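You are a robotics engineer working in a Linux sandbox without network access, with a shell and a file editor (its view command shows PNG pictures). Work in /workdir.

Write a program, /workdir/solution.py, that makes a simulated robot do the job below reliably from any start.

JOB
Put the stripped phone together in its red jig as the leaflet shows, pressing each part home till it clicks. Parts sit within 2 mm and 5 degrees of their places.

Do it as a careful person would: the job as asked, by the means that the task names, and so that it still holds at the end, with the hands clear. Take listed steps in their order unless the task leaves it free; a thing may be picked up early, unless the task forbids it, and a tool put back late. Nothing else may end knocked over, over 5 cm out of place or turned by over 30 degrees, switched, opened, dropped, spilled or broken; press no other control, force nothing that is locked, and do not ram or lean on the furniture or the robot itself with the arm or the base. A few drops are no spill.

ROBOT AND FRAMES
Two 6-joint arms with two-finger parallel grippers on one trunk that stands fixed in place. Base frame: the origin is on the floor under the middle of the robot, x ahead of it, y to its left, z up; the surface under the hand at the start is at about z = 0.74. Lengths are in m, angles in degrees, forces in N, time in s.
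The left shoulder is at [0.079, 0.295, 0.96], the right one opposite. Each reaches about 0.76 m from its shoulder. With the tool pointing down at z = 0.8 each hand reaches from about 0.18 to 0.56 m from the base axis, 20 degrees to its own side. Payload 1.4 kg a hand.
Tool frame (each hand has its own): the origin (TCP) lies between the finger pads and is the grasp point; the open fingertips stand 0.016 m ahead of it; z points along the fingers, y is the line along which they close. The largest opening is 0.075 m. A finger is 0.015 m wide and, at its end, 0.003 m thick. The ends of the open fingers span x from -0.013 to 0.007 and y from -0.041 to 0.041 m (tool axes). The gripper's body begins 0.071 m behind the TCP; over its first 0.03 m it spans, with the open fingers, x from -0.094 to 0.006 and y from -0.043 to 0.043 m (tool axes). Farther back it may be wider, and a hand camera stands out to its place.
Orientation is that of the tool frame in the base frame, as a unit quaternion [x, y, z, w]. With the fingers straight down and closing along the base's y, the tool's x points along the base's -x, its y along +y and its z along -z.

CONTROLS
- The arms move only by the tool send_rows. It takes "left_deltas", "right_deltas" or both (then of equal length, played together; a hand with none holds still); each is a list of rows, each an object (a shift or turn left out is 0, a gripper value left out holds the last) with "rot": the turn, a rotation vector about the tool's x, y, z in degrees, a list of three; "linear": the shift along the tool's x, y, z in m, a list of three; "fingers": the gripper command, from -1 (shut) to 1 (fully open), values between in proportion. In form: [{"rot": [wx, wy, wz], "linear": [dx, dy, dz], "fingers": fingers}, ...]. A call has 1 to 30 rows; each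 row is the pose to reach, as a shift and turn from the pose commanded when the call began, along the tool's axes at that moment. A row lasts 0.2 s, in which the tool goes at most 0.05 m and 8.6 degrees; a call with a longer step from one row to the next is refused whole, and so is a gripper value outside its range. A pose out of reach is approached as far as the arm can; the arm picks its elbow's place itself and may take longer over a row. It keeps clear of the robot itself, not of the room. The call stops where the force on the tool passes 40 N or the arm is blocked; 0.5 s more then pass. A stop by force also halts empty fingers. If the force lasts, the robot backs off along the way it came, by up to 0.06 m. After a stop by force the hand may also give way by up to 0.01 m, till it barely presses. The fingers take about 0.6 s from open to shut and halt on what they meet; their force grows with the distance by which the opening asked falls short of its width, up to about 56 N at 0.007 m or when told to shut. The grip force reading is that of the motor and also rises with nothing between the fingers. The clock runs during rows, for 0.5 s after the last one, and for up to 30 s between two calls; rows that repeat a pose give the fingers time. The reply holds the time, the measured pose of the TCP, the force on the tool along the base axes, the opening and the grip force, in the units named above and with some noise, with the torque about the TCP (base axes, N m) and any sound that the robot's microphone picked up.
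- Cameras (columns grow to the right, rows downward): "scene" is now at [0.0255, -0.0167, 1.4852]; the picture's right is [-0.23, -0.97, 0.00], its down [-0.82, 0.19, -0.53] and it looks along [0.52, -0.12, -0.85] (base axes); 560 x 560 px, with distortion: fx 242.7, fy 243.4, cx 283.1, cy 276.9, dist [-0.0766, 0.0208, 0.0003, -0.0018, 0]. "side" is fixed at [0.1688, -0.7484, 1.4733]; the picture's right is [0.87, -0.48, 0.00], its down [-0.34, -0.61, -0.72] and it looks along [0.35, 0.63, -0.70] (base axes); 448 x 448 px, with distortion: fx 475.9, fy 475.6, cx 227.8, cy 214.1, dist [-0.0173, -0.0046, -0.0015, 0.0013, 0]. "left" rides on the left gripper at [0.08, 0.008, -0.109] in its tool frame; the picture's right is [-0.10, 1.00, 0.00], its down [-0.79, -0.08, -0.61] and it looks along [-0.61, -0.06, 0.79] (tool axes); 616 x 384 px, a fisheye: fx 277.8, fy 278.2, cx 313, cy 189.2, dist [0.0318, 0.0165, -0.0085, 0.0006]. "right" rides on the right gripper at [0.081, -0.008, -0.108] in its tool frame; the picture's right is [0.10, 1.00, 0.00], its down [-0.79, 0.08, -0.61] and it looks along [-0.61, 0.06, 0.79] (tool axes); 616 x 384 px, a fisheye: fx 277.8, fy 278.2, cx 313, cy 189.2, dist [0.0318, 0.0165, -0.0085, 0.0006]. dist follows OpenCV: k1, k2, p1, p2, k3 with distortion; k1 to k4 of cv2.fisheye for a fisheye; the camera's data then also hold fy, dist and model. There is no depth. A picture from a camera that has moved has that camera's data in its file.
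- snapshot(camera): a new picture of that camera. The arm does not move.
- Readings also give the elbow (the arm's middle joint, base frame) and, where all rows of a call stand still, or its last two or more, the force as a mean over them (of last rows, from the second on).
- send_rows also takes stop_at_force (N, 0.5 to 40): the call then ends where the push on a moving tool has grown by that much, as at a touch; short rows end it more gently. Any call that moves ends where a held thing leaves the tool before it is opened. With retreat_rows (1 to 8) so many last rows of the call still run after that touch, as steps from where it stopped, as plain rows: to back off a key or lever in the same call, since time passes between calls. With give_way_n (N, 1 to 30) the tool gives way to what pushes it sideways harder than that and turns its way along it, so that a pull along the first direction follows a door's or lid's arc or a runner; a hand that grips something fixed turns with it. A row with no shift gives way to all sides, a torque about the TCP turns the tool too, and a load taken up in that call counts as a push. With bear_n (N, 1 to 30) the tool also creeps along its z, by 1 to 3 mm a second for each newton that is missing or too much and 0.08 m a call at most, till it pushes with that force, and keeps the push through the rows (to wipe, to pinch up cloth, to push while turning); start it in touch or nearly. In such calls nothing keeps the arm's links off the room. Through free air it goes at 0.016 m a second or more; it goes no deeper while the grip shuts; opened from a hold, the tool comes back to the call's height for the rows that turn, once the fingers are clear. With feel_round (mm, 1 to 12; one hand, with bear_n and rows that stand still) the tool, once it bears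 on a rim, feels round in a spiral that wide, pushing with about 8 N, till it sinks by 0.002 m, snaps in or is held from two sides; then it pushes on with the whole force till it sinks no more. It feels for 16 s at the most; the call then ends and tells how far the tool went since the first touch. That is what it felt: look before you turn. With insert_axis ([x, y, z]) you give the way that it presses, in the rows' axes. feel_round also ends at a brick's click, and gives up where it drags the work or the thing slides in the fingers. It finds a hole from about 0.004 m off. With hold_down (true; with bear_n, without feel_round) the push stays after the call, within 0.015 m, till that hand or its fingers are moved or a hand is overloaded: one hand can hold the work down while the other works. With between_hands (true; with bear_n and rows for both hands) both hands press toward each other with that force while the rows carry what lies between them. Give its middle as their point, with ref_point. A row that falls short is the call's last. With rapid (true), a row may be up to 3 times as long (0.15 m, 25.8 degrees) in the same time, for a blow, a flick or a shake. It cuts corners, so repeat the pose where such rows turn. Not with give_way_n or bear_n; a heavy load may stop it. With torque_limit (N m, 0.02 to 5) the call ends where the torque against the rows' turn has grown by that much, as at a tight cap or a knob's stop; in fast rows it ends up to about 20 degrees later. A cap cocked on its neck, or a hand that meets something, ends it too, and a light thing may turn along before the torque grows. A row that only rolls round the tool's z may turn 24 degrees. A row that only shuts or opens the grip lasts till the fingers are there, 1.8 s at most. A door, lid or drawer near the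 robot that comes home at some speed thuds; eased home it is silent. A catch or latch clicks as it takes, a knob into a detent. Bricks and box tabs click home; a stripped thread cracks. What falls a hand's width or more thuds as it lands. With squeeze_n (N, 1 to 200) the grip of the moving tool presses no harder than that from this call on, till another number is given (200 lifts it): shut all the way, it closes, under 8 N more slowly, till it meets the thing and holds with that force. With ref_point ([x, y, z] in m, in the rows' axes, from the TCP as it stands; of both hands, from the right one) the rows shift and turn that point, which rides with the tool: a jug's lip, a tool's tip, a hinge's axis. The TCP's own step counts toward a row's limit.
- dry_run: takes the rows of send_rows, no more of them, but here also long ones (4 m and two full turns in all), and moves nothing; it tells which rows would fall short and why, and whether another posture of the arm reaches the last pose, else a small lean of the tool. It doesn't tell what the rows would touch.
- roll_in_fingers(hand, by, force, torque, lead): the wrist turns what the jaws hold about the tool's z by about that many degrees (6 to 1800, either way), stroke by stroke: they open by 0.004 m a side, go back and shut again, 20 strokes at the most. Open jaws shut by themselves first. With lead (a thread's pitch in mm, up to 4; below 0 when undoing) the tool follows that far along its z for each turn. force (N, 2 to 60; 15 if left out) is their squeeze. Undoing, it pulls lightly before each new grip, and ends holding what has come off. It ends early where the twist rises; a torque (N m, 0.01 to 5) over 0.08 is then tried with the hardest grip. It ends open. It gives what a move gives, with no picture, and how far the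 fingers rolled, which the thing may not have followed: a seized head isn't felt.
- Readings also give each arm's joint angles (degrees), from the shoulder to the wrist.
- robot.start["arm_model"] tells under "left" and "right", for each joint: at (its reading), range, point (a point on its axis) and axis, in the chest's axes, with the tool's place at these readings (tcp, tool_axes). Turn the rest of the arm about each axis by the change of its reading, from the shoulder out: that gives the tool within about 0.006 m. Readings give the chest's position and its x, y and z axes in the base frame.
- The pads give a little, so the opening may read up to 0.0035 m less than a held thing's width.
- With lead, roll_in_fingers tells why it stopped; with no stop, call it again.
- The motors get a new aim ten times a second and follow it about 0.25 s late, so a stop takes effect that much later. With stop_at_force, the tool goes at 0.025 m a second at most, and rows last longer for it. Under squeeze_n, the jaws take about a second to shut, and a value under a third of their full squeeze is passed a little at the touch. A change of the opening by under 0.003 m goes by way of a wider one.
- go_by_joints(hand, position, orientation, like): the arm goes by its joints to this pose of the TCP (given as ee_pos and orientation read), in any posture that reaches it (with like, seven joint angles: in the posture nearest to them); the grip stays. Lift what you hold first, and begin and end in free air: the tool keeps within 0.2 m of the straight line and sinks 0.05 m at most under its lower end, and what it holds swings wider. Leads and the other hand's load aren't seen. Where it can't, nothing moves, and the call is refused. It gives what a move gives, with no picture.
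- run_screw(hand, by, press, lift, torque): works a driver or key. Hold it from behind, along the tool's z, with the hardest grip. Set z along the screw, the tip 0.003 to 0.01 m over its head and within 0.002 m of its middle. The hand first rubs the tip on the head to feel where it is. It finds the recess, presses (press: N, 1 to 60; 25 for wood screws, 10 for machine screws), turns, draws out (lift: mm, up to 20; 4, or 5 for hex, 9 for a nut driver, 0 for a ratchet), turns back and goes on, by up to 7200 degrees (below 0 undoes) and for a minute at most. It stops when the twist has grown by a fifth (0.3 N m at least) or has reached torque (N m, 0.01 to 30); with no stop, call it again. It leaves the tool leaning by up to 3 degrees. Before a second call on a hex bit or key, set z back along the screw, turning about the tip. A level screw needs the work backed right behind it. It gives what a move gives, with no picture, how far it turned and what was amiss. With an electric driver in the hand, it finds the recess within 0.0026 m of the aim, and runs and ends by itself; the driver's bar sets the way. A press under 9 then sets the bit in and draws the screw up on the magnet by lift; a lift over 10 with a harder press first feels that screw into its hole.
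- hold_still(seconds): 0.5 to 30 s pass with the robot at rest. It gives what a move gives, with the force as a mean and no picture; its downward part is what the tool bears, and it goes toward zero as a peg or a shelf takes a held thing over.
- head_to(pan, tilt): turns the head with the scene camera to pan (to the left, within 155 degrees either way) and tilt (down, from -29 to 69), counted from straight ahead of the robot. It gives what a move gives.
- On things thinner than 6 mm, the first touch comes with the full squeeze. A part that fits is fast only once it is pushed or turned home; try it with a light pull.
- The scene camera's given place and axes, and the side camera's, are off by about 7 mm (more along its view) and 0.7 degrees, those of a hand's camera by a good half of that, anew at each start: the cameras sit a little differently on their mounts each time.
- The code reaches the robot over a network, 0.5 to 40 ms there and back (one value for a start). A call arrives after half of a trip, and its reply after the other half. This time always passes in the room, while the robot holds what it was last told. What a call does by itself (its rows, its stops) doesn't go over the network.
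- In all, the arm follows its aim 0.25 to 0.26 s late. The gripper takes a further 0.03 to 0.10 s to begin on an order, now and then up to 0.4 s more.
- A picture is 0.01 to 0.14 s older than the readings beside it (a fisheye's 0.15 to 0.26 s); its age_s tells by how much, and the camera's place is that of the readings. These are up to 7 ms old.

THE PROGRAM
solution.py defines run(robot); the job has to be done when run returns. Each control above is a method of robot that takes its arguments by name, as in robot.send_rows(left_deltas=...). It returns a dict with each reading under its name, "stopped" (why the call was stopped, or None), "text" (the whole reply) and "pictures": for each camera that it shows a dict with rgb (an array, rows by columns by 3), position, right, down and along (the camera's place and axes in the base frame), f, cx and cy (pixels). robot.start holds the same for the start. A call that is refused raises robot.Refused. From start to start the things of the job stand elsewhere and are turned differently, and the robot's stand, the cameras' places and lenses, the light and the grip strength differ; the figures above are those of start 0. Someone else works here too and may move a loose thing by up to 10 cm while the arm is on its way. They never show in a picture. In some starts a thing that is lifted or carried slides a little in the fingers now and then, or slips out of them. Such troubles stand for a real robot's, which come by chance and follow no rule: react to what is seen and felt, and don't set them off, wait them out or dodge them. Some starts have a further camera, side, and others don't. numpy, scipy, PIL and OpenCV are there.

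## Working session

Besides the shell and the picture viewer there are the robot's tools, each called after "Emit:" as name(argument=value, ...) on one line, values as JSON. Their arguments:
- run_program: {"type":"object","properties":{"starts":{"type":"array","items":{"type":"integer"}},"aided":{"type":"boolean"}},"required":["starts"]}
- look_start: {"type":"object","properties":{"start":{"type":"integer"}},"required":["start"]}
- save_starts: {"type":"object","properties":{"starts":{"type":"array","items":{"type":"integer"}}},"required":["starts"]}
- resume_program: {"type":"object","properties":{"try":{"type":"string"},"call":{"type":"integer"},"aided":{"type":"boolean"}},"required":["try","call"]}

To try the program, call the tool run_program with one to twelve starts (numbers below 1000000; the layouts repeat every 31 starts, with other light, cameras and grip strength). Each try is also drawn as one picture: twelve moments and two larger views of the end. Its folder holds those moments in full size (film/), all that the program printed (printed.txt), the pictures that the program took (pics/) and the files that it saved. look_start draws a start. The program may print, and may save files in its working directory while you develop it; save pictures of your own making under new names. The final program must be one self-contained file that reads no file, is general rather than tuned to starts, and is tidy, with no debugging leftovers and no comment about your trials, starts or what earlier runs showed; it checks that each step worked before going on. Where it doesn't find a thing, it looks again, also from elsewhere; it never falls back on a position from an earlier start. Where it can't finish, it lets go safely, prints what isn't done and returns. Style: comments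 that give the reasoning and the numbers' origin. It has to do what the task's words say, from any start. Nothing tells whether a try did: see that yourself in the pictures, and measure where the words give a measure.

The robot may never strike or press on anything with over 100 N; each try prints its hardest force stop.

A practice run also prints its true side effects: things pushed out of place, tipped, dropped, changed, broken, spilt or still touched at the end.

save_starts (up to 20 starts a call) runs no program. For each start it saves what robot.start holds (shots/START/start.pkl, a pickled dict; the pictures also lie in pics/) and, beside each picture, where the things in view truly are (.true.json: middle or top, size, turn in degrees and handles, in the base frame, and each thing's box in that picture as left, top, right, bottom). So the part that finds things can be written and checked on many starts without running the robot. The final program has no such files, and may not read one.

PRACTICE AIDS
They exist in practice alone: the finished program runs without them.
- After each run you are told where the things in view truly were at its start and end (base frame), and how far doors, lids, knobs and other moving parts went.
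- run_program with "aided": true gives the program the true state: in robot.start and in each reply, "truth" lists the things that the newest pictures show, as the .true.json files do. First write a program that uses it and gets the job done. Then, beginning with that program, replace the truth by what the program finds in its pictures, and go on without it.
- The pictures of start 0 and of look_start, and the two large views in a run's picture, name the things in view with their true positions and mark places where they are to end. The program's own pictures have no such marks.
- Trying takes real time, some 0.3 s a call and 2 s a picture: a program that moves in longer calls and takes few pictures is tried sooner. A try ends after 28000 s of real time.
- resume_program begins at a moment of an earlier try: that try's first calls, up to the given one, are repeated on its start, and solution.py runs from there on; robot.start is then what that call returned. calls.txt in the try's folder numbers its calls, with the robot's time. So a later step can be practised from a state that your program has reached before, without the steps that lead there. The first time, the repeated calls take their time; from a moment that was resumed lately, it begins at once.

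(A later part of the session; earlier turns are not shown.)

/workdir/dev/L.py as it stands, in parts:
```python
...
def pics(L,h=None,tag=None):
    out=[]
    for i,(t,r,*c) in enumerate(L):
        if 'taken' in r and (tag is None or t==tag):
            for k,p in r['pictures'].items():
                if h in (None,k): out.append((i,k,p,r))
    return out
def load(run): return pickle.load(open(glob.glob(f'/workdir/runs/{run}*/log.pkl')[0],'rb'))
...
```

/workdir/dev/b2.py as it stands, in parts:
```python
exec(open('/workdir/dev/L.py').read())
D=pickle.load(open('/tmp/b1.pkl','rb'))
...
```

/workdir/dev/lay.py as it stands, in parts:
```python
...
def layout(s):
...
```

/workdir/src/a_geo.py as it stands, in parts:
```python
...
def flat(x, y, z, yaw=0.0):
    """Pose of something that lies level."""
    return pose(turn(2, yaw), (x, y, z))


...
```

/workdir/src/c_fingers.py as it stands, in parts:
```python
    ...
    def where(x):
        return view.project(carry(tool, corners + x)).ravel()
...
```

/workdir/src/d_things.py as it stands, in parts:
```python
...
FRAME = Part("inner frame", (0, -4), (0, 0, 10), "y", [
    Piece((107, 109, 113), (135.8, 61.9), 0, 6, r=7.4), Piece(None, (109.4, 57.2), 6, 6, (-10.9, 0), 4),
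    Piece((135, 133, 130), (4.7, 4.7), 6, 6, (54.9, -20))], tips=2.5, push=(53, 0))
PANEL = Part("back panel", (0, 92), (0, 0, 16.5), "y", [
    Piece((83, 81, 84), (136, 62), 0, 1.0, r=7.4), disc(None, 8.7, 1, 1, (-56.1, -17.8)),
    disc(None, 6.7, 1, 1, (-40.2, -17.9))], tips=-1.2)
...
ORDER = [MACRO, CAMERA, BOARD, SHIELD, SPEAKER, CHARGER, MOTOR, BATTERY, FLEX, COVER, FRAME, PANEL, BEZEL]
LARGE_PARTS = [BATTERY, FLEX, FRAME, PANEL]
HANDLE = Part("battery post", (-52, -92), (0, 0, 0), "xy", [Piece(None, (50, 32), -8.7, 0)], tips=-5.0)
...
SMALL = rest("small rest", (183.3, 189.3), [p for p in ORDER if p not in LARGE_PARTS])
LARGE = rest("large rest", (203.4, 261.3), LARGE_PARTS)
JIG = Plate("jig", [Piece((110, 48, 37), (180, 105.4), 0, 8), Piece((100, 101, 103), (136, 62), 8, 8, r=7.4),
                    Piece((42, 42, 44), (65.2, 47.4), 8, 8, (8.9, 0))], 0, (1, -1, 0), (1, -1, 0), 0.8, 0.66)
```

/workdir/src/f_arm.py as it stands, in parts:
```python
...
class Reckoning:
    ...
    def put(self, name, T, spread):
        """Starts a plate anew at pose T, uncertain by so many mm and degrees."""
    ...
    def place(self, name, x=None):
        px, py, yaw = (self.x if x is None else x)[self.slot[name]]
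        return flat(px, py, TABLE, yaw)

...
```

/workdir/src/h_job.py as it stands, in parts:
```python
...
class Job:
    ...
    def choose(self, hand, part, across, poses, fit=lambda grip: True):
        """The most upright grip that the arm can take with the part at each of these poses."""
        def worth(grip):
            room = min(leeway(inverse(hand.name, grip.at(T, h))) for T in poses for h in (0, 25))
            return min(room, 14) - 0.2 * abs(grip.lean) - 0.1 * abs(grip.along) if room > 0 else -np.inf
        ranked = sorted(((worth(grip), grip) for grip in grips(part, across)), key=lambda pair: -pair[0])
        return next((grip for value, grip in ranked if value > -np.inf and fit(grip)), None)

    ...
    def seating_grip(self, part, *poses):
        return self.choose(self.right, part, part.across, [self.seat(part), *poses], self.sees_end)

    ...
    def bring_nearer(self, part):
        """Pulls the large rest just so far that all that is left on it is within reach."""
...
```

```bash
cd /workdir; cat > dev/plan.py <<'E'
exec(open('/workdir/dev/L.py').read())
sys.path.insert(0,'dev'); import lay
def note(*a): pass
class Fake:
    def __init__(s,k): s.start=pickle.load(open(f'/workdir/shots/{k}/start.pkl','rb'))
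JIGS={2:(528,-190),5:(478,-90),13:(478,-90),18:(478,-90),21:(478,-90),25:(578,-140)}
for s in map(int,sys.argv[1:]) if sys.argv[1:] else range(31):
    L,_=lay.layout(s); t0=time.time()
    job=Job(Fake(s)); K=job.reckoning; job.right.picture=job.robot.start['pictures']['right']
    jig=JIGS[s] if L['jig'] is None else L['jig']*1e3
    K.put(SMALL.name,flat(*L['small'][0]*1e3,740,L['small'][1]),(1,1)); K.put(LARGE.name,flat(*L['large'][0]*1e3,740,L['large'][1]),(1,1)); K.put(JIG.name,flat(*jig,740,-90),(1,1))
    r=[]
    def pull(pl,T):
        g=job.choose(job.right,HANDLE,'xy',[U@HANDLE.slot for U in (job.place(pl),T)])
        r.append('PULL %s %s'%((T-job.place(pl))[:2,3].round(),g)); K.put(pl.name,T,(1,1))
    job.pull=pull
    for p in ORDER:
        if p in LARGE_PARTS:
            g=job.seating_grip(p,job.where(p))
            if g is None and p in (FRAME,PANEL):
                try: job.bring_nearer(p)
                except Setback as e: r.append(str(e))
                g=job.seating_grip(p,job.where(p))
            r.append(f'{p.name[:3]}{g and (g.heading,g.lean,g.along)}')
        else:
            g=job.seating_grip(p); a=job.choose(job.left,p,'xy',[job.where(p)])
            r.append(f'{p.name[:6]}{a and a.lean}{g and (g.heading,g.lean)}')
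    print(s,job.left.calibrated and job.right.calibrated,np.array(jig),' '.join(r).replace(', ',','),round(time.time()-t0))
E
python3 dev/plan.py
```

```text
0 True [ 478. -140.] macro 0(90,0) main c0(180,0) main b0(90,0) copper20(90,4) loudsp0(90,0) chargi4(90,0) vibrat0(90,0) bat(180,0,10) fle(0,-20,-20) board -12(180,0) inn(180,-8,20) PULL [-50.   0.] Grip(90,0,0) bac(0,4,10) lens b0(90,0) 2
1 True [478. -90.] macro 0(90,0) main c0(180,0) main b0(90,8) copper0(180,4) loudsp0(90,0) chargi0(90,0) vibrat0(90,0) bat(180,0,0) fle(180,0,-10) board 0(180,0) inn(180,0,0) bac(180,0,0) lens b0(180,0) 1
2 True [ 528 -190] macro 20(180,0) main c4(180,0) main b0(90,8) copper36(180,4) loudsp12(90,4) chargi28(90,0) vibrat0(90,0) bat(0,0,0) fle(180,0,0) board 24(180,0) inn(0,0,0) PULL [-60.  20.] Grip(90,0,0) bac(0,-4,0) lens b16(180,0) 2
3 True [478. -90.] macro 0(90,0) main c0(180,0) main b0(90,8) copper0(180,4) loudsp20(90,0) chargi0(90,0) vibrat0(90,0) bat(180,0,0) fle(180,0,0) board 0(180,0) inn(180,0,0) PULL [-50.   0.] Grip(90,0,0) bac(180,-4,0) lens b0(180,0) 2
4 True [ 478. -140.] macro 0(90,0) main c0(180,0) main b0(90,0) copper16(90,4) loudsp0(90,0) chargi4(90,0) vibrat0(90,0) bat(0,-8,10) fle(0,-20,-10) board 0(180,0) inn(0,-8,20) bac(180,-4,10) lens b0(90,0) 1
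5 True [478 -90] macro 0(90,0) main c0(180,0) main b8(90,8) copper0(180,4) loudsp24(90,0) chargi0(90,0) vibrat0(90,0) bat(180,0,0) fle(0,-24,-10) board 16(180,0) inn(180,-4,20) bac(180,-4,10) lens b0(180,0) 1
6 True [478. -90.] macro 0(90,0) main c0(180,0) main b0(90,8) copper28(180,4) loudsp12(90,0) chargi12(90,0) vibrat0(90,0) bat(180,0,0) fle(180,0,-10) board 20(180,0) inn(180,0,0) PULL [-30.   0.] Grip(90,0,0) bac(180,0,-10) lens b0(180,0) 2
7 True [ 528. -140.] macro 0(180,0) main c0(180,4) main b0(90,12) copper24(90,12) loudsp16(90,8) chargi4(90,4) vibrat0(90,0) bat(180,0,0) fle(0,-16,-10) board 20(180,8) inn(0,-8,10) bac(180,0,0) lens b0(180,4) 1
8 True [ 478. -140.] macro 0(90,0) main c0(180,0) main b0(90,0) copper24(180,0) loudsp0(90,0) chargi8(90,0) vibrat0(90,0) bat(0,-12,0) fle(0,-16,-10) board 20(180,0) inn(0,-8,20) bac(0,0,-20) lens b0(90,0) 1
9 True [ 478. -240.] macro 20(90,0) main c4(0,0) main b4(90,0) copperNone(90,0) loudsp16(90,0) chargi28(90,0) vibrat0(90,0) bat(0,0,0) fle(180,0,-10) board 28(0,0) inn(0,0,0) PULL [-50.  20.] Grip(90,0,0) bac(0,0,0) lens b16(90,0) 2
10 True [ 478. -140.] macro 0(90,0) main c0(180,0) main b0(90,0) copper4(180,0) loudsp0(90,0) chargi0(90,0) vibrat0(90,0) bat(0,-12,0) fle(0,-16,-10) board 0(180,0) inn(0,-16,0) bac(180,-12,20) lens b0(90,0) 1
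11 True [ 478. -140.] macro 0(90,0) main c0(180,0) main b0(90,0) copper0(180,0) loudsp0(90,0) chargi0(90,0) vibrat0(90,0) bat(180,0,0) fle(180,-8,0) board 0(180,0) inn(180,0,0) bac(180,-4,0) lens b0(90,0) 1
12 True [ 478. -140.] macro 0(90,0) main c0(180,0) main b0(90,0) copper20(90,4) loudsp24(90,0) chargi0(90,0) vibrat0(90,0) bat(180,0,0) fle(180,0,-10) board 20(180,0) inn(180,0,0) PULL [-60.   0.] Grip(90,0,0) bac(180,4,0) lens b0(90,0) 2
13 True [478 -90] macro 0(90,0) main c0(180,0) main b0(90,8) copper8(180,4) loudsp0(90,0) chargi0(90,0) vibrat0(90,0) bat(0,-24,20) fle(0,-20,-10) board 0(180,0) inn(0,-12,30) bac(180,-8,10) lens b0(180,0) 1
14 True [ 578. -140.] macro 8(90,16) main c0(180,28) main b0(90,24) copper32(90,24) loudsp8(90,20) chargi20(90,16) vibrat0(90,12) bat(180,32,0) fle(0,-12,-20) board 20(0,-24) inn(0,-16,-10) PULL [-100.   20.] Grip(90,0,0) bac(180,36,-10) lens b4(90,20) 3
15 True [ 478. -190.] macro 0(90,0) main c0(180,0) main b0(90,0) copper20(90,0) loudsp24(90,0) chargi0(90,0) vibrat0(90,0) bat(0,0,0) fle(0,0,-20) board 20(180,0) inn(0,0,-20) bac(0,24,-10) lens b0(90,0) 1
16 True [478. -40.] macro 0(180,4) main c0(180,8) main b0(90,12) copper16(90,16) loudsp12(90,4) chargi0(90,0) vibrat0(90,0) bat(180,-4,0) fle(0,-24,0) board 12(180,12) inn(180,0,10) bac(180,0,0) lens b0(90,8) 1
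17 True [ 578. -140.] macro 12(90,16) main c0(180,28) main b0(90,24) copper36(90,24) loudsp8(90,20) chargi24(90,16) vibrat0(90,12) bat(0,-16,10) fle(0,-12,-20) board 24(0,-24) inn(0,-16,-10) PULL [-80.  20.] Grip(90,0,0) bac(180,32,-10) lens b8(90,20) 2
18 True [478 -90] macro 0(90,0) main c0(180,0) main b0(90,8) copper0(180,4) loudsp0(90,0) chargi0(90,0) vibrat0(90,0) bat(180,0,0) fle(180,-12,-10) board 0(180,0) inn(180,0,0) PULL [-80.   0.] Grip(90,0,0) bac(180,-8,10) lens b0(180,0) 2
19 True [ 478. -140.] macro 0(90,0) main c0(180,0) main b0(90,0) copper16(180,0) loudsp0(90,0) chargi0(90,0) vibrat0(90,0) bat(180,0,0) fle(0,-16,-10) board 0(180,0) inn(180,-8,0) PULL [-80.   0.] Grip(90,0,0) bac(0,0,-10) lens b0(90,0) 2
20 True [ 528. -140.] macro 0(180,0) main c0(180,4) main b0(90,12) copper16(90,12) loudsp16(90,8) chargi0(90,4) vibrat0(90,0) bat(180,0,0) fle(180,-4,-10) board 12(180,8) PULL [-130.  -40.] Grip(90,0,0) inn(0,-8,10) bac(0,0,-10) lens b0(180,4) 3
21 True [478 -90] macro 0(90,0) main c0(180,0) main b0(90,8) copper4(180,4) loudsp0(90,0) chargi0(90,0) vibrat0(90,0) bat(180,-4,0) fle(0,-24,-10) board 0(180,0) inn(180,-4,20) bac(180,-8,0) lens b0(180,0) 1
22 True [ 478. -140.] macro 0(90,0) main c0(180,0) main b0(90,0) copper24(90,4) loudsp4(90,0) chargi8(90,0) vibrat0(90,0) bat(180,4,0) fle(180,0,-10) board 16(180,0) inn(180,0,0) PULL [-40.  20.] Grip(90,0,0) bac(180,0,0) lens b0(90,0) 2
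23 True [ 478. -140.] macro 0(90,0) main c0(180,0) main b0(90,0) copper0(90,4) loudsp8(90,0) chargi0(90,0) vibrat0(90,0) bat(0,-8,10) fle(0,-20,-10) board 0(180,0) inn(0,-8,20) bac(0,-12,10) lens b0(90,0) 1
24 True [ 478. -190.] macro 0(90,0) main c0(180,0) main b0(90,0) copper8(90,0) loudsp0(90,0) chargi0(90,0) vibrat0(90,0) bat(0,0,0) fle(0,-8,-20) board 0(180,0) inn(0,0,0) bac(180,-4,0) lens b0(90,0) 2
25 True [ 578 -140] macro 16(90,16) main c0(180,28) main b0(90,24) copper32(90,24) loudsp4(90,20) chargi20(90,16) vibrat0(90,12) bat(0,-8,0) fleNone board 20(0,-24) PULL [-190.   60.] Grip(90,12,0) inn(0,-20,0) bac(0,-16,0) lens b4(90,20) 3
26 True [528. -90.] macro 0(90,12) main c0(180,16) main b0(90,16) copper20(90,20) loudsp0(90,12) chargi4(90,4) vibrat0(90,0) bat(180,8,0) fle(180,4,-10) board 12(180,20) inn(180,8,-10) bac(180,12,-10) lens b0(90,12) 1
27 True [ 478. -190.] macro 0(90,0) main c0(180,0) main b0(90,0) copper32(90,0) loudsp24(90,0) chargi16(90,0) vibrat0(90,0) bat(0,0,0) fle(180,0,-10) board 28(180,0) inn(0,0,0) PULL [-40.   0.] Grip(90,0,0) bac(0,0,0) lens b0(90,0) 2
28 True [ 478. -140.] macro 0(90,0) main c0(180,0) main b0(90,0) copper0(180,0) loudsp0(90,0) chargi0(90,0) vibrat0(90,0) bat(0,-8,10) fle(0,-8,-20) board 0(180,0) inn(0,-4,0) bac(180,-16,30) lens b0(90,0) 1
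29 True [ 478. -140.] macro 0(90,0) main c0(180,0) main b0(90,0) copper0(180,0) loudsp0(90,0) chargi0(90,0) vibrat0(90,0) bat(0,-20,10) fle(0,-16,-10) board 0(180,0) inn(180,0,0) bac(180,-4,0) lens b0(90,0) 2
30 True [ 478. -140.] macro 0(90,0) main c0(180,0) main b20(90,0) copper32(180,0) loudsp32(90,0) chargi16(90,0) vibrat0(90,0) bat(0,-12,0) fle(0,-16,-10) board 32(180,0) inn(0,-12,10) bac(0,-4,10) lens b16(90,0) 1
```

Emit:
run_program(starts=[11,7], aided=true)

```text
start 11: the program ran to its end; ended at 383 s after 184 calls; force stops 0; side effects: none; picture: runs/017_start11/film.png
truly, at the start (base frame, m): main camera middle [0.4, 0.168, 0.755], turned -108.0 degrees; macro camera middle [0.38, 0.109, 0.755], turned -108.0 degrees; green main board middle [0.471, 0.21, 0.755], turned -108.0 degrees; copper shield middle [0.492, 0.072, 0.754], turned -108.0 degrees; vibration motor middle [0.419, 0.227, 0.755], turned -108.0 degrees; blue charging board middle [0.431, 0.092, 0.754], turned -108.0 degrees; black loudspeaker middle [0.531, 0.189, 0.755], turned -108.0 degrees; white phone battery middle [0.395, -0.332, 0.755], turned -92.0 degrees; orange flex strip middle [0.391, -0.438, 0.754], turned -92.0 degrees; black board cover middle [0.51, 0.131, 0.756], turned -108.0 degrees; silver inner frame middle [0.481, -0.388, 0.756], turned -92.0 degrees; grey back panel middle [0.577, -0.392, 0.754], turned -92.0 degrees; twin lens bezel middle [0.451, 0.151, 0.754], turned -108.0 degrees; small parts rest middle [0.459, 0.148, 0.746], turned -108.0 degrees; orange plug middle [0.379, 0.523, 0.745], turned -90.0 degrees; bare chassis middle [0.478, -0.14, 0.75], turned -90.0 degrees
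truly, at the end (base frame, m): main camera middle [0.4, 0.168, 0.755], turned -108.0 degrees; macro camera middle [0.494, -0.102, 0.754], turned -128.0 degrees; green main board middle [0.471, 0.21, 0.755], turned -108.0 degrees; copper shield middle [0.492, 0.072, 0.754], turned -108.0 degrees; vibration motor middle [0.419, 0.227, 0.755], turned -108.0 degrees; blue charging board middle [0.431, 0.092, 0.754], turned -108.0 degrees; black loudspeaker middle [0.531, 0.189, 0.755], turned -108.0 degrees; white phone battery middle [0.395, -0.332, 0.755], turned -92.0 degrees; orange flex strip middle [0.391, -0.438, 0.754], turned -92.0 degrees; black board cover middle [0.51, 0.131, 0.756], turned -108.0 degrees; silver inner frame middle [0.481, -0.388, 0.756], turned -92.0 degrees; grey back panel middle [0.577, -0.392, 0.754], turned -92.0 degrees; twin lens bezel middle [0.451, 0.151, 0.754], turned -108.0 degrees; small parts rest middle [0.459, 0.148, 0.746], turned -108.0 degrees; bare chassis middle [0.485, -0.14, 0.751], turned -89.0 degrees; large parts rest middle [0.485, -0.388, 0.746], turned -92.0 degrees
  fit [-0.36 -0.03 16.96] 12.0 TRUTH [-1.5  9.7  1. ] tilt 11 z [10. 17.]
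   stage macro camera [ 460.01 -100.43  752.  ] -82.20532137343352 Grip(90, 0, 0)
   look 166 right ['jig'] innov [1.34 0.69 1.46]
   locate macro camera 0.33 [ -0.  -2. -14.]
      fit [  0.59   0.32 -17.39] 12.0 TRUTH [-1.5  9.7  1. ] tilt 11 z [10. 17.]
   stage macro camera [ 460.41 -100.97  752.  ] -99.59484293314544 Grip(90, 0, 0)
   look 168 right ['jig'] innov [-0.67 -0.66 -0.93]
   locate macro camera 0.34 [ 0.5 -1.5 14. ]
      fit [-0.14 -0.39 18.97] 12.0 TRUTH [-1.5  9.7  1. ] tilt 11 z [10. 17.]
   stage macro camera [ 460.05 -100.76  752.  ] -80.62032780764352 Grip(90, 0, 0)
   look 170 right ['jig'] innov [ 0.13  0.46 -0.14]
   locate macro camera 0.31 [ 0.5  2.5 -7. ]
      fit [  0.23   0.33 -19.09] 12.0 TRUTH [-1.5  9.7  1. ] tilt 11 z [10. 17.]
   stage macro camera [ 460.41 -100.94  752.  ] -99.71325013334206 Grip(90, 0, 0)
   look 172 right ['jig'] innov [-0.09 -0.3  -0.52]
   locate macro camera 0.35 [-1.  1. 14.]
      fit [-0.37 -0.07 10.27] 12.0 TRUTH [-1.5  9.7  1. ] tilt 11 z [10. 17.]
   pick miss [-0.06  0.53  2.96  0.06 -0.05 -0.13] [2.1 0.8 3.6]
   pick miss [-0.18  0.42  1.47  0.06 -0.16  0.34] [-1.7 -2.   2.5]
   closed 9.9 24.4 [-0.16  2.41  1.81 -0.4  -0.15  0.56]
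   look 177 right ['jig'] innov [ 0.99 -0.11  0.96]
   held search 0.47393221846257294 [-0.  -5.5 -0.   0.   0.   0. ]
   in hand [-0.03 -6.41  0.04  0.35 -0.18 -0.66] [0.17 0.19 0.3  0.94 0.96 1.18] 9.799999999999999
      miss [-0.07 -5.61  4.01  0.55 -0.19 -0.79] [2.2 0.6 1. ] TRUTH [  4.5  23.7 -33. ] tilt 179 z [13. 18.]
   [178 send_rows] ['stopped in row 5 (right hand): the held thing left the tool; the commanded pose is now the measured one']
Trying again: the right arm stopped: stopped in row 5 (right hand): the held thing left the tool; the commanded pose is now the measured one
   stage macro camera [468.   -98.07 752.  ] -90.43215771486248 Grip(90, 0, 0)
   look 181 right ['jig'] innov [-0.71  0.08 -0.98]
   locate macro camera 0.33 [ 3.5 -3.  14. ]
      fit [ 3.47 -0.43 17.33] 12.0 TRUTH [  1.66  27.36 -39.  ] tilt 2 z [12. 17.]
   stage macro camera [ 467.55 -101.53  752.  ] -73.09978962397791 Grip(90, 0, 0)
   look 183 right ['jig'] innov [0.17 0.21 0.01]
   locate macro camera 0.29 [  1.  -2. -14.]
Trying again: the macro camera isn't there
FAILED macro camera
rest back True
real time 604 {'go_by_joints': (2, 2), 'snapshot': (55, 120), 'send_rows': (127, 440)} clock 382.8

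start 7: the program ran to its end; ended at 662 s after 283 calls; force stops 0; side effects: none; picture: runs/017_start7/film.png
truly, at the start (base frame, m): main camera middle [0.464, 0.139, 0.755], turned -94.0 degrees; green main board middle [0.522, 0.197, 0.755], turned -94.0 degrees; copper shield middle [0.578, 0.069, 0.754], turned -94.0 degrees; blue charging board middle [0.514, 0.074, 0.754], turned -94.0 degrees; black loudspeaker middle [0.586, 0.193, 0.755], turned -94.0 degrees; white phone battery middle [0.37, -0.358, 0.755], turned -85.0 degrees; orange flex strip middle [0.379, -0.464, 0.754], turned -85.0 degrees; black board cover middle [0.58, 0.131, 0.756], turned -94.0 degrees; silver inner frame middle [0.462, -0.403, 0.756], turned -85.0 degrees; grey back panel middle [0.558, -0.395, 0.754], turned -85.0 degrees; twin lens bezel middle [0.518, 0.135, 0.754], turned -94.0 degrees; bare chassis middle [0.528, -0.14, 0.75], turned -90.0 degrees; small parts rest middle [0.526, 0.135, 0.746], turned -94.0 degrees
truly, at the end (base frame, m): main camera middle [0.51, -0.084, 0.754], turned -88.0 degrees; green main board middle [0.536, -0.095, 0.752], turned -88.0 degrees; copper shield middle [0.578, 0.069, 0.754], turned -94.0 degrees; vibration motor middle [0.469, 0.201, 0.755], turned -94.0 degrees; blue charging board middle [0.514, 0.074, 0.754], turned -94.0 degrees; black loudspeaker middle [0.586, 0.193, 0.755], turned -94.0 degrees; white phone battery middle [0.37, -0.358, 0.755], turned -85.0 degrees; orange flex strip middle [0.379, -0.464, 0.754], turned -85.0 degrees; black board cover middle [0.58, 0.131, 0.756], turned -94.0 degrees; silver inner frame middle [0.462, -0.403, 0.756], turned -85.0 degrees; grey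 back panel middle [0.558, -0.395, 0.754], turned -85.0 degrees; twin lens bezel middle [0.518, 0.135, 0.754], turned -94.0 degrees; large parts rest middle [0.466, -0.402, 0.746], turned -85.0 degrees; bare chassis middle [0.528, -0.14, 0.75], turned -90.0 degrees; small parts rest middle [0.526, 0.135, 0.746], turned -94.0 degrees; orange plug middle [0.429, 0.523, 0.745], turned -90.0 degrees
.21  0.38] 12.0 TRUTH [-0.8  0.1  2. ] tilt 0 z [10. 14.]
   pick miss [ 1.07 -0.49  2.46  0.23  0.14  0.27] [-5.4 -2.6  0.2]
   closed 40.300000000000004 16.7 [ 1.11 -0.13  2.74  0.38  0.13  0.49]
Trying again: the fingers missed the main board
   stage main board [ 525.32 -105.11  752.  ] -89.77021972989816 Grip(90, 8, 0)
   look 259 right ['jig'] innov [ 0.74 -0.17  0.37]
   locate main board 0.57 [-0.  0.  2.]
      fit [ 0.13  0.1  -0.  ] 12.0 TRUTH [-0.8  0.1  2. ] tilt 0 z [10. 14.]
   pick miss [ 1.05 -0.53  2.11  0.21  0.    0.2 ] [2.6 0.7 2.8]
   closed 40.2 16.4 [ 1.1   0.24  2.5   0.36 -0.01  0.53]
Trying again: the fingers missed the main board
   stage main board [ 525.43 -105.24  752.  ] -89.77114790353316 Grip(90, 8, 0)
   look 264 right ['jig'] innov [-0.27 -0.17 -0.01]
   locate main board 0.57 [-0.  0.  2.]
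      fit [ 0.04  0.04 -0.03] 12.0 TRUTH [-0.8  0.1  2. ] tilt 0 z [10. 14.]
   pick miss [ 0.92  0.27  2.19  0.24 -0.07  0.11] [6.  2.2 3. ]
   closed 40.2 16.5 [ 1.82  0.52  2.33  0.36 -0.08  0.1 ]
Trying again: the fingers missed the main board
   stage main board [ 525.46 -105.28  752.  ] -89.80245347138201 Grip(90, 8, 0)
   look 269 right ['jig'] innov [0.49 0.14 0.33]
   locate main board 0.58 [-0.  0.  2.]
      fit [ 0.   -0.04  0.09] 12.0 TRUTH [-0.8  0.1  2. ] tilt 0 z [10. 14.]
   pick miss [ 1.16 -0.06  2.09  0.23  0.04 -0.03] [-3.5 -1.6  2.2]
   closed 40.099999999999994 16.7 [1.3  0.34 2.38 0.25 0.03 0.09]
Trying again: the fingers missed the main board
   stage main board [ 525.42 -105.28  752.  ] -89.7142428078715 Grip(90, 8, 0)
   look 274 right ['jig'] innov [-0.43 -0.04 -0.36]
   locate main board 0.56 [-0.   -0.62  2.  ]
      fit [-0.17 -0.09 -0.26] 12.0 TRUTH [-0.8  0.1  2. ] tilt 0 z [10. 14.]
   pick miss [ 0.61  0.35  2.42  0.12 -0.11  0.07] [-3.  -2.1  0.8]
   closed 40.5 16.8 [ 0.34  0.39  2.63  0.23 -0.1   0.06]
Trying again: the fingers missed the main board
   stage main board [ 525.34 -105.12  752.  ] -89.97693003285025 Grip(90, 8, 0)
   look 279 right ['jig'] innov [0.47 0.   0.06]
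   locate main board 0.57 [-0.   -0.62  2.  ]
      fit [-0.04 -0.1  -0.24] 12.0 TRUTH [-0.8  0.1  2. ] tilt 0 z [10. 14.]
   pick miss [ 0.79  0.14  2.26  0.33 -0.1   0.15] [-0.5 -1.3  2.4]
   closed 40.0 16.7 [ 0.85  0.41  2.62  0.23 -0.22  0.28]
Trying again: the fingers missed the main board
FAILED main board
rest back True
real time 924 {'go_by_joints': (2, 2), 'snapshot': (69, 146), 'send_rows': (212, 717)} clock 662.2
```

```bash
cd /workdir; cut -c1-170 runs/017_start11/printed.txt | head -60; echo; cut -c1-170 runs/017_start7/printed.txt | head -130
```

```text
   overview jig [ 494. -138.] -88.76712328767123 0.7874323774860265
   overview small rest [470.36 153.03] -107.14285714285714 0.6499027442893143
   overview large rest [ 508.28 -390.07] -92.14285714285712 0.6455119476913433
   turns small rest [0.61 0.43 0.42 0.38]
   look 8 left ['small rest'] innov [ 0.78  0.02 -0.25]
   look 10 left ['small rest', 'jig'] innov [-1.23  0.62 -0.44]
   turns large rest [0.6  0.38 0.43 0.37]
   look 15 right ['large rest'] innov [-1.19  0.9   1.13]
   turns jig [0.88 0.27 0.8  0.29]
   look 19 right ['jig'] innov [ 0.59 -0.89  0.25]
   look 21 right ['jig', 'small rest'] innov [-5.37  2.15 -2.18]
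===== macro camera 21 63.8
   stage macro camera [388.43 109.55 753.  ] -109.57126025637953 Grip(90, 16, 0)
   relay left Grip(90, 0, 0)
   look 24 left ['small rest'] innov [0.22 0.27 0.94]
   locate macro camera 0.45 [ 0.5  -0.5   5.63]
      fit [ 0.43 -0.16  0.88] 13.0 TRUTH abs [380. 109.] yaw -108.0 tilt 0 z [13. 18.]
   pick miss [ 0.09 -0.5   1.16  0.    0.23 -0.03] [ 1.  -1.3 -0.3]
   pick miss [-0.61  0.58 -0.66 -0.27  0.05 -0.04] [-0.4 -0.5  1. ]
   closed 7.9 39.8 [-0.61 -0.06 -0.27 -0.04  0.01 -0.15]
   spot [370. -50.] -90.0 80.74065023739334 Grip(90, 0, 0)
   stage macro camera [370.35 -50.66 740.  ] -89.89208616701958 Grip(90, 0, 0)
   look 32 right ['jig'] innov [ 2.42 -1.4  -0.96]
   locate macro camera 0.44 [-4.   -2.5   5.62]
      fit [-4.02 -2.59 -0.2 ] 0.0 TRUTH abs [364. -49.] yaw -89.0 tilt 0 z [0. 5.]
   pick miss [-0.61 -0.86  1.75  0.12  0.    0.14] [-1.2 -2.3  4.5]
   closed 7.9 38.3 [-0.95  0.23  1.65  0.12 -0.11  0.26]
   look 36 right ['jig'] innov [ 0.43  0.75 -0.19]
   held search 0.36859934688787194 [ 0.  -6.5  0.  -0.  -0.   6. ]
   in hand [ 0.02 -4.86  0.02 -0.72  0.8   6.99] [0.13 0.23 0.3  0.96 0.9  1.32] 7.9
      miss [-0.63 -4.48  4.11 -0.51  0.91  6.9 ] [0.2 0.8 0.8] TRUTH [-1.5  0.7  0. ] tilt 1 z [15. 20.]
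      miss [ 0.8   0.04  3.03 -0.1  -0.11 -0.19] [ 0.  -1.7  0.7] 
      miss [-0.43  1.14  2.7   0.24 -0.   -0.18] [ 0.7 -1.8  0.9] 
      miss [-0.34  0.3   4.32  0.13  0.11  0.05] [ 0.8 -0.2  1.1] 
      miss [ 0.2  -0.47  1.43 -0.11 -0.11 -0.19] [-1.9 -1.5  0.6] 
   look 41 right ['jig'] innov [ 0.31 -0.28  0.52]
   held search 0.4449835001028697 [-0.5 -4.  -0.   0.   0.  -6. ]
   in hand [-0.68 -2.35  0.11 -0.02  0.03 -6.2 ] [0.14 0.2  0.3  0.94 0.96 1.22] 7.9
      miss [-0.45 -2.23  2.04  0.05 -0.2  -6.24] [-1.9 -1.5  0.6] TRUTH [ 0.5  4.7 -7. ] tilt 1 z [13. 18.]
      miss [-1.03  0.73  2.59  0.37  0.26  0.09] [-0.2  0.1  1.7] 
      miss [ 0.13  0.78  3.42 -0.08 -0.32  0.07] [ 0.9 -0.2  0.8] 
      miss [-0.41  0.44  2.7   0.15 -0.09  0.19] [ 0.3 -0.5  0.6] 
   look 45 right ['jig'] innov [-0.29  0.01 -0.5 ]
   held search 0.4090537906945162 [-0.   0.5  0.  -0.  -0.   6. ]
   in hand [ 0.1   0.49  0.03 -0.2   0.15  6.04] [0.15 0.26 0.3  0.97 0.97 1.63] 7.9
      miss [-0.28  0.65  2.24 -0.16  0.08  6.01] [ 0.3 -0.5  0.6] TRUTH [-0.5  7.7 -1. ] tilt 1 z [14. 18.]
      miss [-0.39  0.38  1.65 -0.06  0.11  0.19] [-0.4  0.5  0.9] 
   look 47 right ['jig'] innov [-0.02 -0.27  0.01]
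   held search 0.38916952556523343 [ 0.  0.  0.  0.  0. -6.]
   in hand [ 0.14  0.04  0.03 -0.21 -0.09 -5.38] [0.17 0.27 0.3  0.97 0.98 1.66] 7.9
      miss [-0.04  0.49  1.69 -0.25 -0.06 -5.22] [-0.4  0.5  0.9] TRUTH [ 0.5  7.7 -6. ] tilt 1 z [13. 18.]
      miss [ 0.27  0.19  2.42 -0.03 -0.08 -0.26] [ 0.3 -0.2  0.8] 
   look 49 right ['jig'] innov [ 0.12 -0.17 -0.08]
   held search 0.4040005467950206 [ 0.5  0.   0.   0.   0.  -6. ]
   in hand [ 0.18  0.48  0.02 -0.28 -0.36 -4.93] [0.2  0.28 0.3  0.97 0.97 1.69] 7.9
      miss [ 0.59  0.84  2.36 -0.28 -0.48 -5.15] [ 0.3 -0.2  0.8] TRUTH [ 0.5  7.7 -1. ] tilt 1 z [14. 18.]
      miss [-0.03  0.27  2.64  0.15  0.21 -0.19] [0.7 0.1 1.4] 
   opened [ 0.47 -0.06  2.55  0.03  0.2  -0.19]
   look 53 right ['jig'] innov [-0.22 -0.06 -0.42]
   locate macro camera 0.39 [ 0.5 -3.  13. ]

   overview jig [ 533. -135.] -88.76712328767123 0.7669635923018114
   overview small rest [529.64 143.15] -92.14285714285712 0.6425362569869076
   overview large rest [ 475.17 -402.49] -83.57142857142856 0.6637609890495467
   turns small rest [0.68 0.47 0.45 0.44]
   look 7 left ['small rest'] innov [ 2.06 -0.06 -0.32]
   look 9 left ['small rest', 'jig'] innov [3.02 4.54 0.19]
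   turns large rest [0.71 0.43 0.48 0.44]
   look 14 right ['large rest'] innov [-2.15  0.69  0.47]
   turns jig [0.86 0.26 0.79 0.3 ]
   look 18 right ['jig'] innov [-0.53 -0.92  0.49]
   look 20 right ['jig', 'small rest'] innov [-0.21 -3.61 -3.35]
===== macro camera 20 62.5
   stage macro camera [455.95  74.89 753.  ] -94.8917140504377 Grip(90, 20, 0)
   relay left Grip(90, 0, 0)
   look 23 left ['small rest'] innov [ 0.73 -0.67 -0.79]
   locate macro camera 0.39 [ 0.   -0.5   5.63]
      fit [ 0.2  -0.09 -1.6 ] 13.0 TRUTH abs [460.  77.] yaw -94.0 tilt 0 z [13. 18.]
   pick miss [-0.11  0.13 -0.42 -0.27  0.06 -0.1 ] [-0.4  0.3  0.4]
   closed 8.0 35.6 [ 0.06 -0.29 -0.48 -0.04  0.05 -0.1 ]
   spot [370. -50.] -180.0 79.67703222250447 Grip(180, 0, 0)
   stage macro camera [369.77 -51.51 740.  ] 179.9006749495325 Grip(180, 0, 0)
   look 31 right [] innov [0. 0. 0.]
   locate macro camera 0.39 [ 7.  -0.5  0. ]
      fit [ 6.66 -0.26  0.37] 0.0 TRUTH abs [375. -49.] yaw -179.0 tilt 0 z [0. 5.]
   pick miss [-0.83 -0.54  0.25  0.17 -0.08  0.28] [0.2 0.3 4.2]
   closed 7.9 30.2 [-1.78  1.56  0.13 -0.05 -0.21  0.51]
   look 36 right ['jig'] innov [ 2.75 -2.5  -1.29]
   held search 0.26557983268873925 [ 8.   0.5  0.   0.  -0.   6. ]
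   in hand [ 0.53 -0.3   0.05 -0.    0.16  0.24] [0.22 0.16 0.3  0.98 0.98 1.66] 7.8
      miss [ 2.46  3.1   3.55  0.57 -0.27 -0.19] [1.7 0.4 0.6] TRUTH [1.5 3.7 0. ] tilt 1 z [14. 18.]
      miss [-0.6  -0.04  3.23  0.26  0.04 -0.19] [0.9 0.1 0.9] 
      miss [-0.34  0.64  4.16 -0.01 -0.03  0.46] [1.6 0.3 1.3] 
      miss [ 0.4  -1.15  1.64 -0.16 -0.2  -0.18] [0.5 0.  1.6] 
      miss [ 0.13 -0.02  1.61 -0.08 -0.12 -0.02] [1.6 1.1 1.8] 
   look 41 right ['jig'] innov [-0.13 -0.18 -0.16]
   held search 0.25338402090079243 [ 4.5 -8.   0.  -0.  -0.  -6. ]
   in hand [ 0.02  0.25  0.04 -0.11  0.04 -0.19] [0.21 0.16 0.3  0.97 0.98 1.55] 7.8
      miss [ 0.18  0.2   1.49 -0.27 -0.17 -0.12] [1.6 1.1 1.8] TRUTH [-0.5  0.7  0. ] tilt 1 z [12. 16.]
   opened [ 2.3  -2.92  2.06 -1.02 -0.41 -0.11]
   look 44 right ['jig'] innov [-0.8  -1.24  0.08]
   locate macro camera 0.27 [ 1.  -0.5  6.5]
Trying again: the macro camera isn't there
   look 46 right ['jig'] innov [ 1.67  1.18 -0.37]
   hunt [ 505.32 -105.38] -46.68222860457854 0.39859546559168096
   look 48 right ['jig', 'small rest'] innov [ 1.48  0.01 -1.12]
   hunt [ 505.49 -105.43] -91.68222860457855 0.48356336444680503
   look 50 right ['jig'] innov [-0.38 -0.05 -0.1 ]
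   hunt [ 506.48 -103.07] -46.68222860457854 0.4336911654778647
   look 53 left ['small rest'] innov [-0.03 -0.09 -0.39]
   hunt [549.49 121.76] -91.68222860457854 0.29768438067615943
   look 56 right ['jig', 'large rest'] innov [-2.73  0.1   0.99]
   hunt [ 535.68 -185.58] -91.68222860457857 0.496908005158894
   look 59 left ['small rest', 'jig'] innov [ 0.79  0.72 -0.43]
   hunt [497.84  69.48] -46.682228604578576 0.27026960002672756
   look 62 right ['jig', 'large rest'] innov [1.54 1.71 0.31]
   hunt [ 496.03 -183.59] -91.68222860457857 0.3540845705549573
   stage macro camera [ 535.68 -185.58  752.  ] -91.68222860457857 Grip(180, 0, 0)
   look 64 right ['jig'] innov [-1.3  -0.01 -0.9 ]
   locate macro camera 0.31 [  3.5   7.  -14. ]
      fit [  3.82   7.02 -14.95] 12.0 TRUTH [-0.5  0.7  0. ] tilt 0 z [12. 16.]
   stage macro camera [ 542.58 -189.61  752.  ] -106.6297028605193 Grip(180, 4, 0)
   look 66 right ['jig'] innov [-0.57 -0.76  0.17]
   locate macro camera 0.29 [ 1.  -7.5 14. ]
Trying again: the macro camera isn't there
   look 68 right ['jig', 'large rest'] innov [0.05 0.44 0.39]
   hunt [ 504.46 -102.24] -61.629702860519295 0.41251486269214915
   look 70 right ['jig'] innov [ 1.24  0.3  -0.31]
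   hunt [ 496.82 -183.83] -84.12970286051932 0.34396105369497754
   look 72 right ['jig', 'large rest'] innov [-1.3  -0.19  0.49]
   hunt [ 496.81 -183.7 ] -84.12970286051932 0.3310770960800568
   look 74 right ['jig', 'small rest'] innov [ 1.9  -2.47 -1.17]
   hunt [ 504.63 -107.01] -84.12970286051932 0.49771648759941467
   look 76 right ['large rest', 'jig'] innov [-1.83  1.49  1.68]
   hunt [ 497.41 -184.06] -84.12970286051932 0.3371695943535652
   look 78 right ['jig', 'small rest'] innov [ 2.47 -2.46 -1.42]
   hunt [ 504.37 -109.4 ] -84.12970286051932 0.5183291808576048
   look 80 right ['large rest', 'jig'] innov [-1.55  2.17  1.7 ]
   hunt [ 512.21 -211.74] -84.1297028605193 0.2907575864923232
   stage macro camera [ 504.37 -109.4   752.  ] -84.12970286051932 Grip(180, 0, 0)
   look 83 right ['jig'] innov [ 1.17 -0.83 -1.04]
   locate macro camera 0.46 [  1.  -4. -14.]
      fit [  1.14  -4.08 -10.34] 12.0 TRUTH [-0.5  0.7  0. ] tilt 0 z [12. 16.]
   pick miss [ 0.    1.13  2.    0.03  0.18 -0.05] [ 0.6 -1.3  2.8]
   closed 13.5 16.2 [-0.07  0.21  2.2   0.45  0.41 -0.23]
Trying again: the fingers missed the macro camera
   stage macro camera [ 500.44 -110.95  752.  ] -94.4703865179782 Grip(180, 0, 0)
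   look 88 right ['jig'] innov [ 0.85 -0.12  0.03]
   locate macro camera 0.38 [ 0. -1. -0.]
      fit [ 0.42 -1.25  2.01] 12.0 TRUTH [-0.5 -0.3  0. ] tilt 0 z [12. 16.]
   pick miss [0.03 0.09 2.1  0.07 0.19 0.08] [-3.2 -1.5  1.9]
   closed 13.2 16.3 [-0.55 -1.71  2.25  0.48  0.27  0.08]
Trying again: the fingers missed the macro camera
   stage macro camera [ 499.16 -111.28  752.  ] -92.4567101187151 Grip(180, 0, 0)
   look 93 right ['jig'] innov [-0.61 -0.32 -0.09]
   locate macro camera 0.4 [-0.5  0.   0. ]
      fit [-0.24 -0.04  0.1 ] 12.0 TRUTH [-0.5 -0.3  0. ] tilt 0 z [12. 16.]
   pick miss [0.06 0.72 1.84 0.   0.07 0.16] [ 0.6 -0.1  2.9]
   closed 13.700000000000001 16.7 [-0.22 -0.98  2.25  0.58  0.31  0.15]
Trying again: the fingers missed the macro camera
   stage macro camera [ 499.12 -111.03  752.  ] -92.35533437310522 Grip(180, 0, 0)
   look 98 right ['jig'] innov [ 0.36  0.06 -0.31]
   locate macro camera 0.45 [-0.5 -0.5 -0. ]
      fit [-0.03 -0.33 -0.12] 12.0 TRUTH [-0.5 -1.3  0. ] tilt 0 z [12. 16.]
   pick miss [-0.63  0.9   1.03 -0.03 -0.01  0.11] [2.7 1.9 2.8]
   closed 7.9 38.3 [-0.99 -0.41  1.22  0.39  0.23  0.1 ]
   look 102 right ['jig'] innov [-0.07  0.01  0.15]
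   held search 0.3420368739401485 [ 7.5  0.   0.   0.  -0.   6. ]
   in hand [-0.57 -0.56  0.05  0.02  0.4  -1.04] [0.23 0.15 0.3  0.99 0.97 1.89] 7.9
      miss [-0.95 -0.05  4.81  0.04  0.31 -1.13] [1.3 0.1 0.7] TRUTH [-1.5  0.7  0. ] tilt 0 z [15. 20.]
      miss [ 0.1   0.13  1.72  0.16  0.01 -0.06] [1.2 0.  1.3] 
   look 104 right ['jig'] innov [-0.   -0.11 -0.07]
   held search 0.3212119357082873 [ 6.5  1.5 -0.   0.  -0.   6. ]
   in hand [ 0.32 -0.08  0.06  0.05  0.02 -0.31] [0.22 0.18 0.3  0.99 0.98 1.84] 7.9
      miss [ 0.53  0.06  1.7   0.2   0.01 -0.36] [1.2 0.  1.3] TRUTH [-0.5  0.7  1. ] tilt 0 z [12. 16.]
   opened [ 1.42 -0.21  2.57 -0.06 -0.07 -0.35]
   look 107 right ['jig'] innov [ 0.16 -0.13 -0.2 ]
   locate macro camera 0.3 [-0.5  0.  -0. ]
      fit [-0.63  0.21 -2.36] 12.0 TRUTH [-0.5 -0.3  1. ] tilt 0 z [12. 16.]
   lies [-0.16  0.31 -2.71]
   [109 send_rows] ['heard: snap']
   touch [-0.45  0.43  1.94  0.15  0.02  0.01] [4.5 1.7 4.5]
   look 112 right ['jig'] innov [0.29 0.46 0.79]
   HOME TRUTH [-0.5 -0.3  1. ] tilt 0 z [10. 15.]
===== main camera 112 285.3
   stage main camera [459.45 130.53 753.  ] -95.5419047628855 Grip(180, 32, 0)
   relay left Grip(90, 0, 0)
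   look 115 left ['small rest'] innov [-0.21  0.11  0.  ]
   locate main camera 0.56 [0.  1.  4.5]
      fit [ 0.13  0.12 -2.34] 13.0 TRUTH abs [464. 139.] yaw -94.0 tilt 0 z [13. 18.]
   pick miss [0.59 0.12 0.25 0.08 0.1  0.03] [0.1 0.6 1.6]
```

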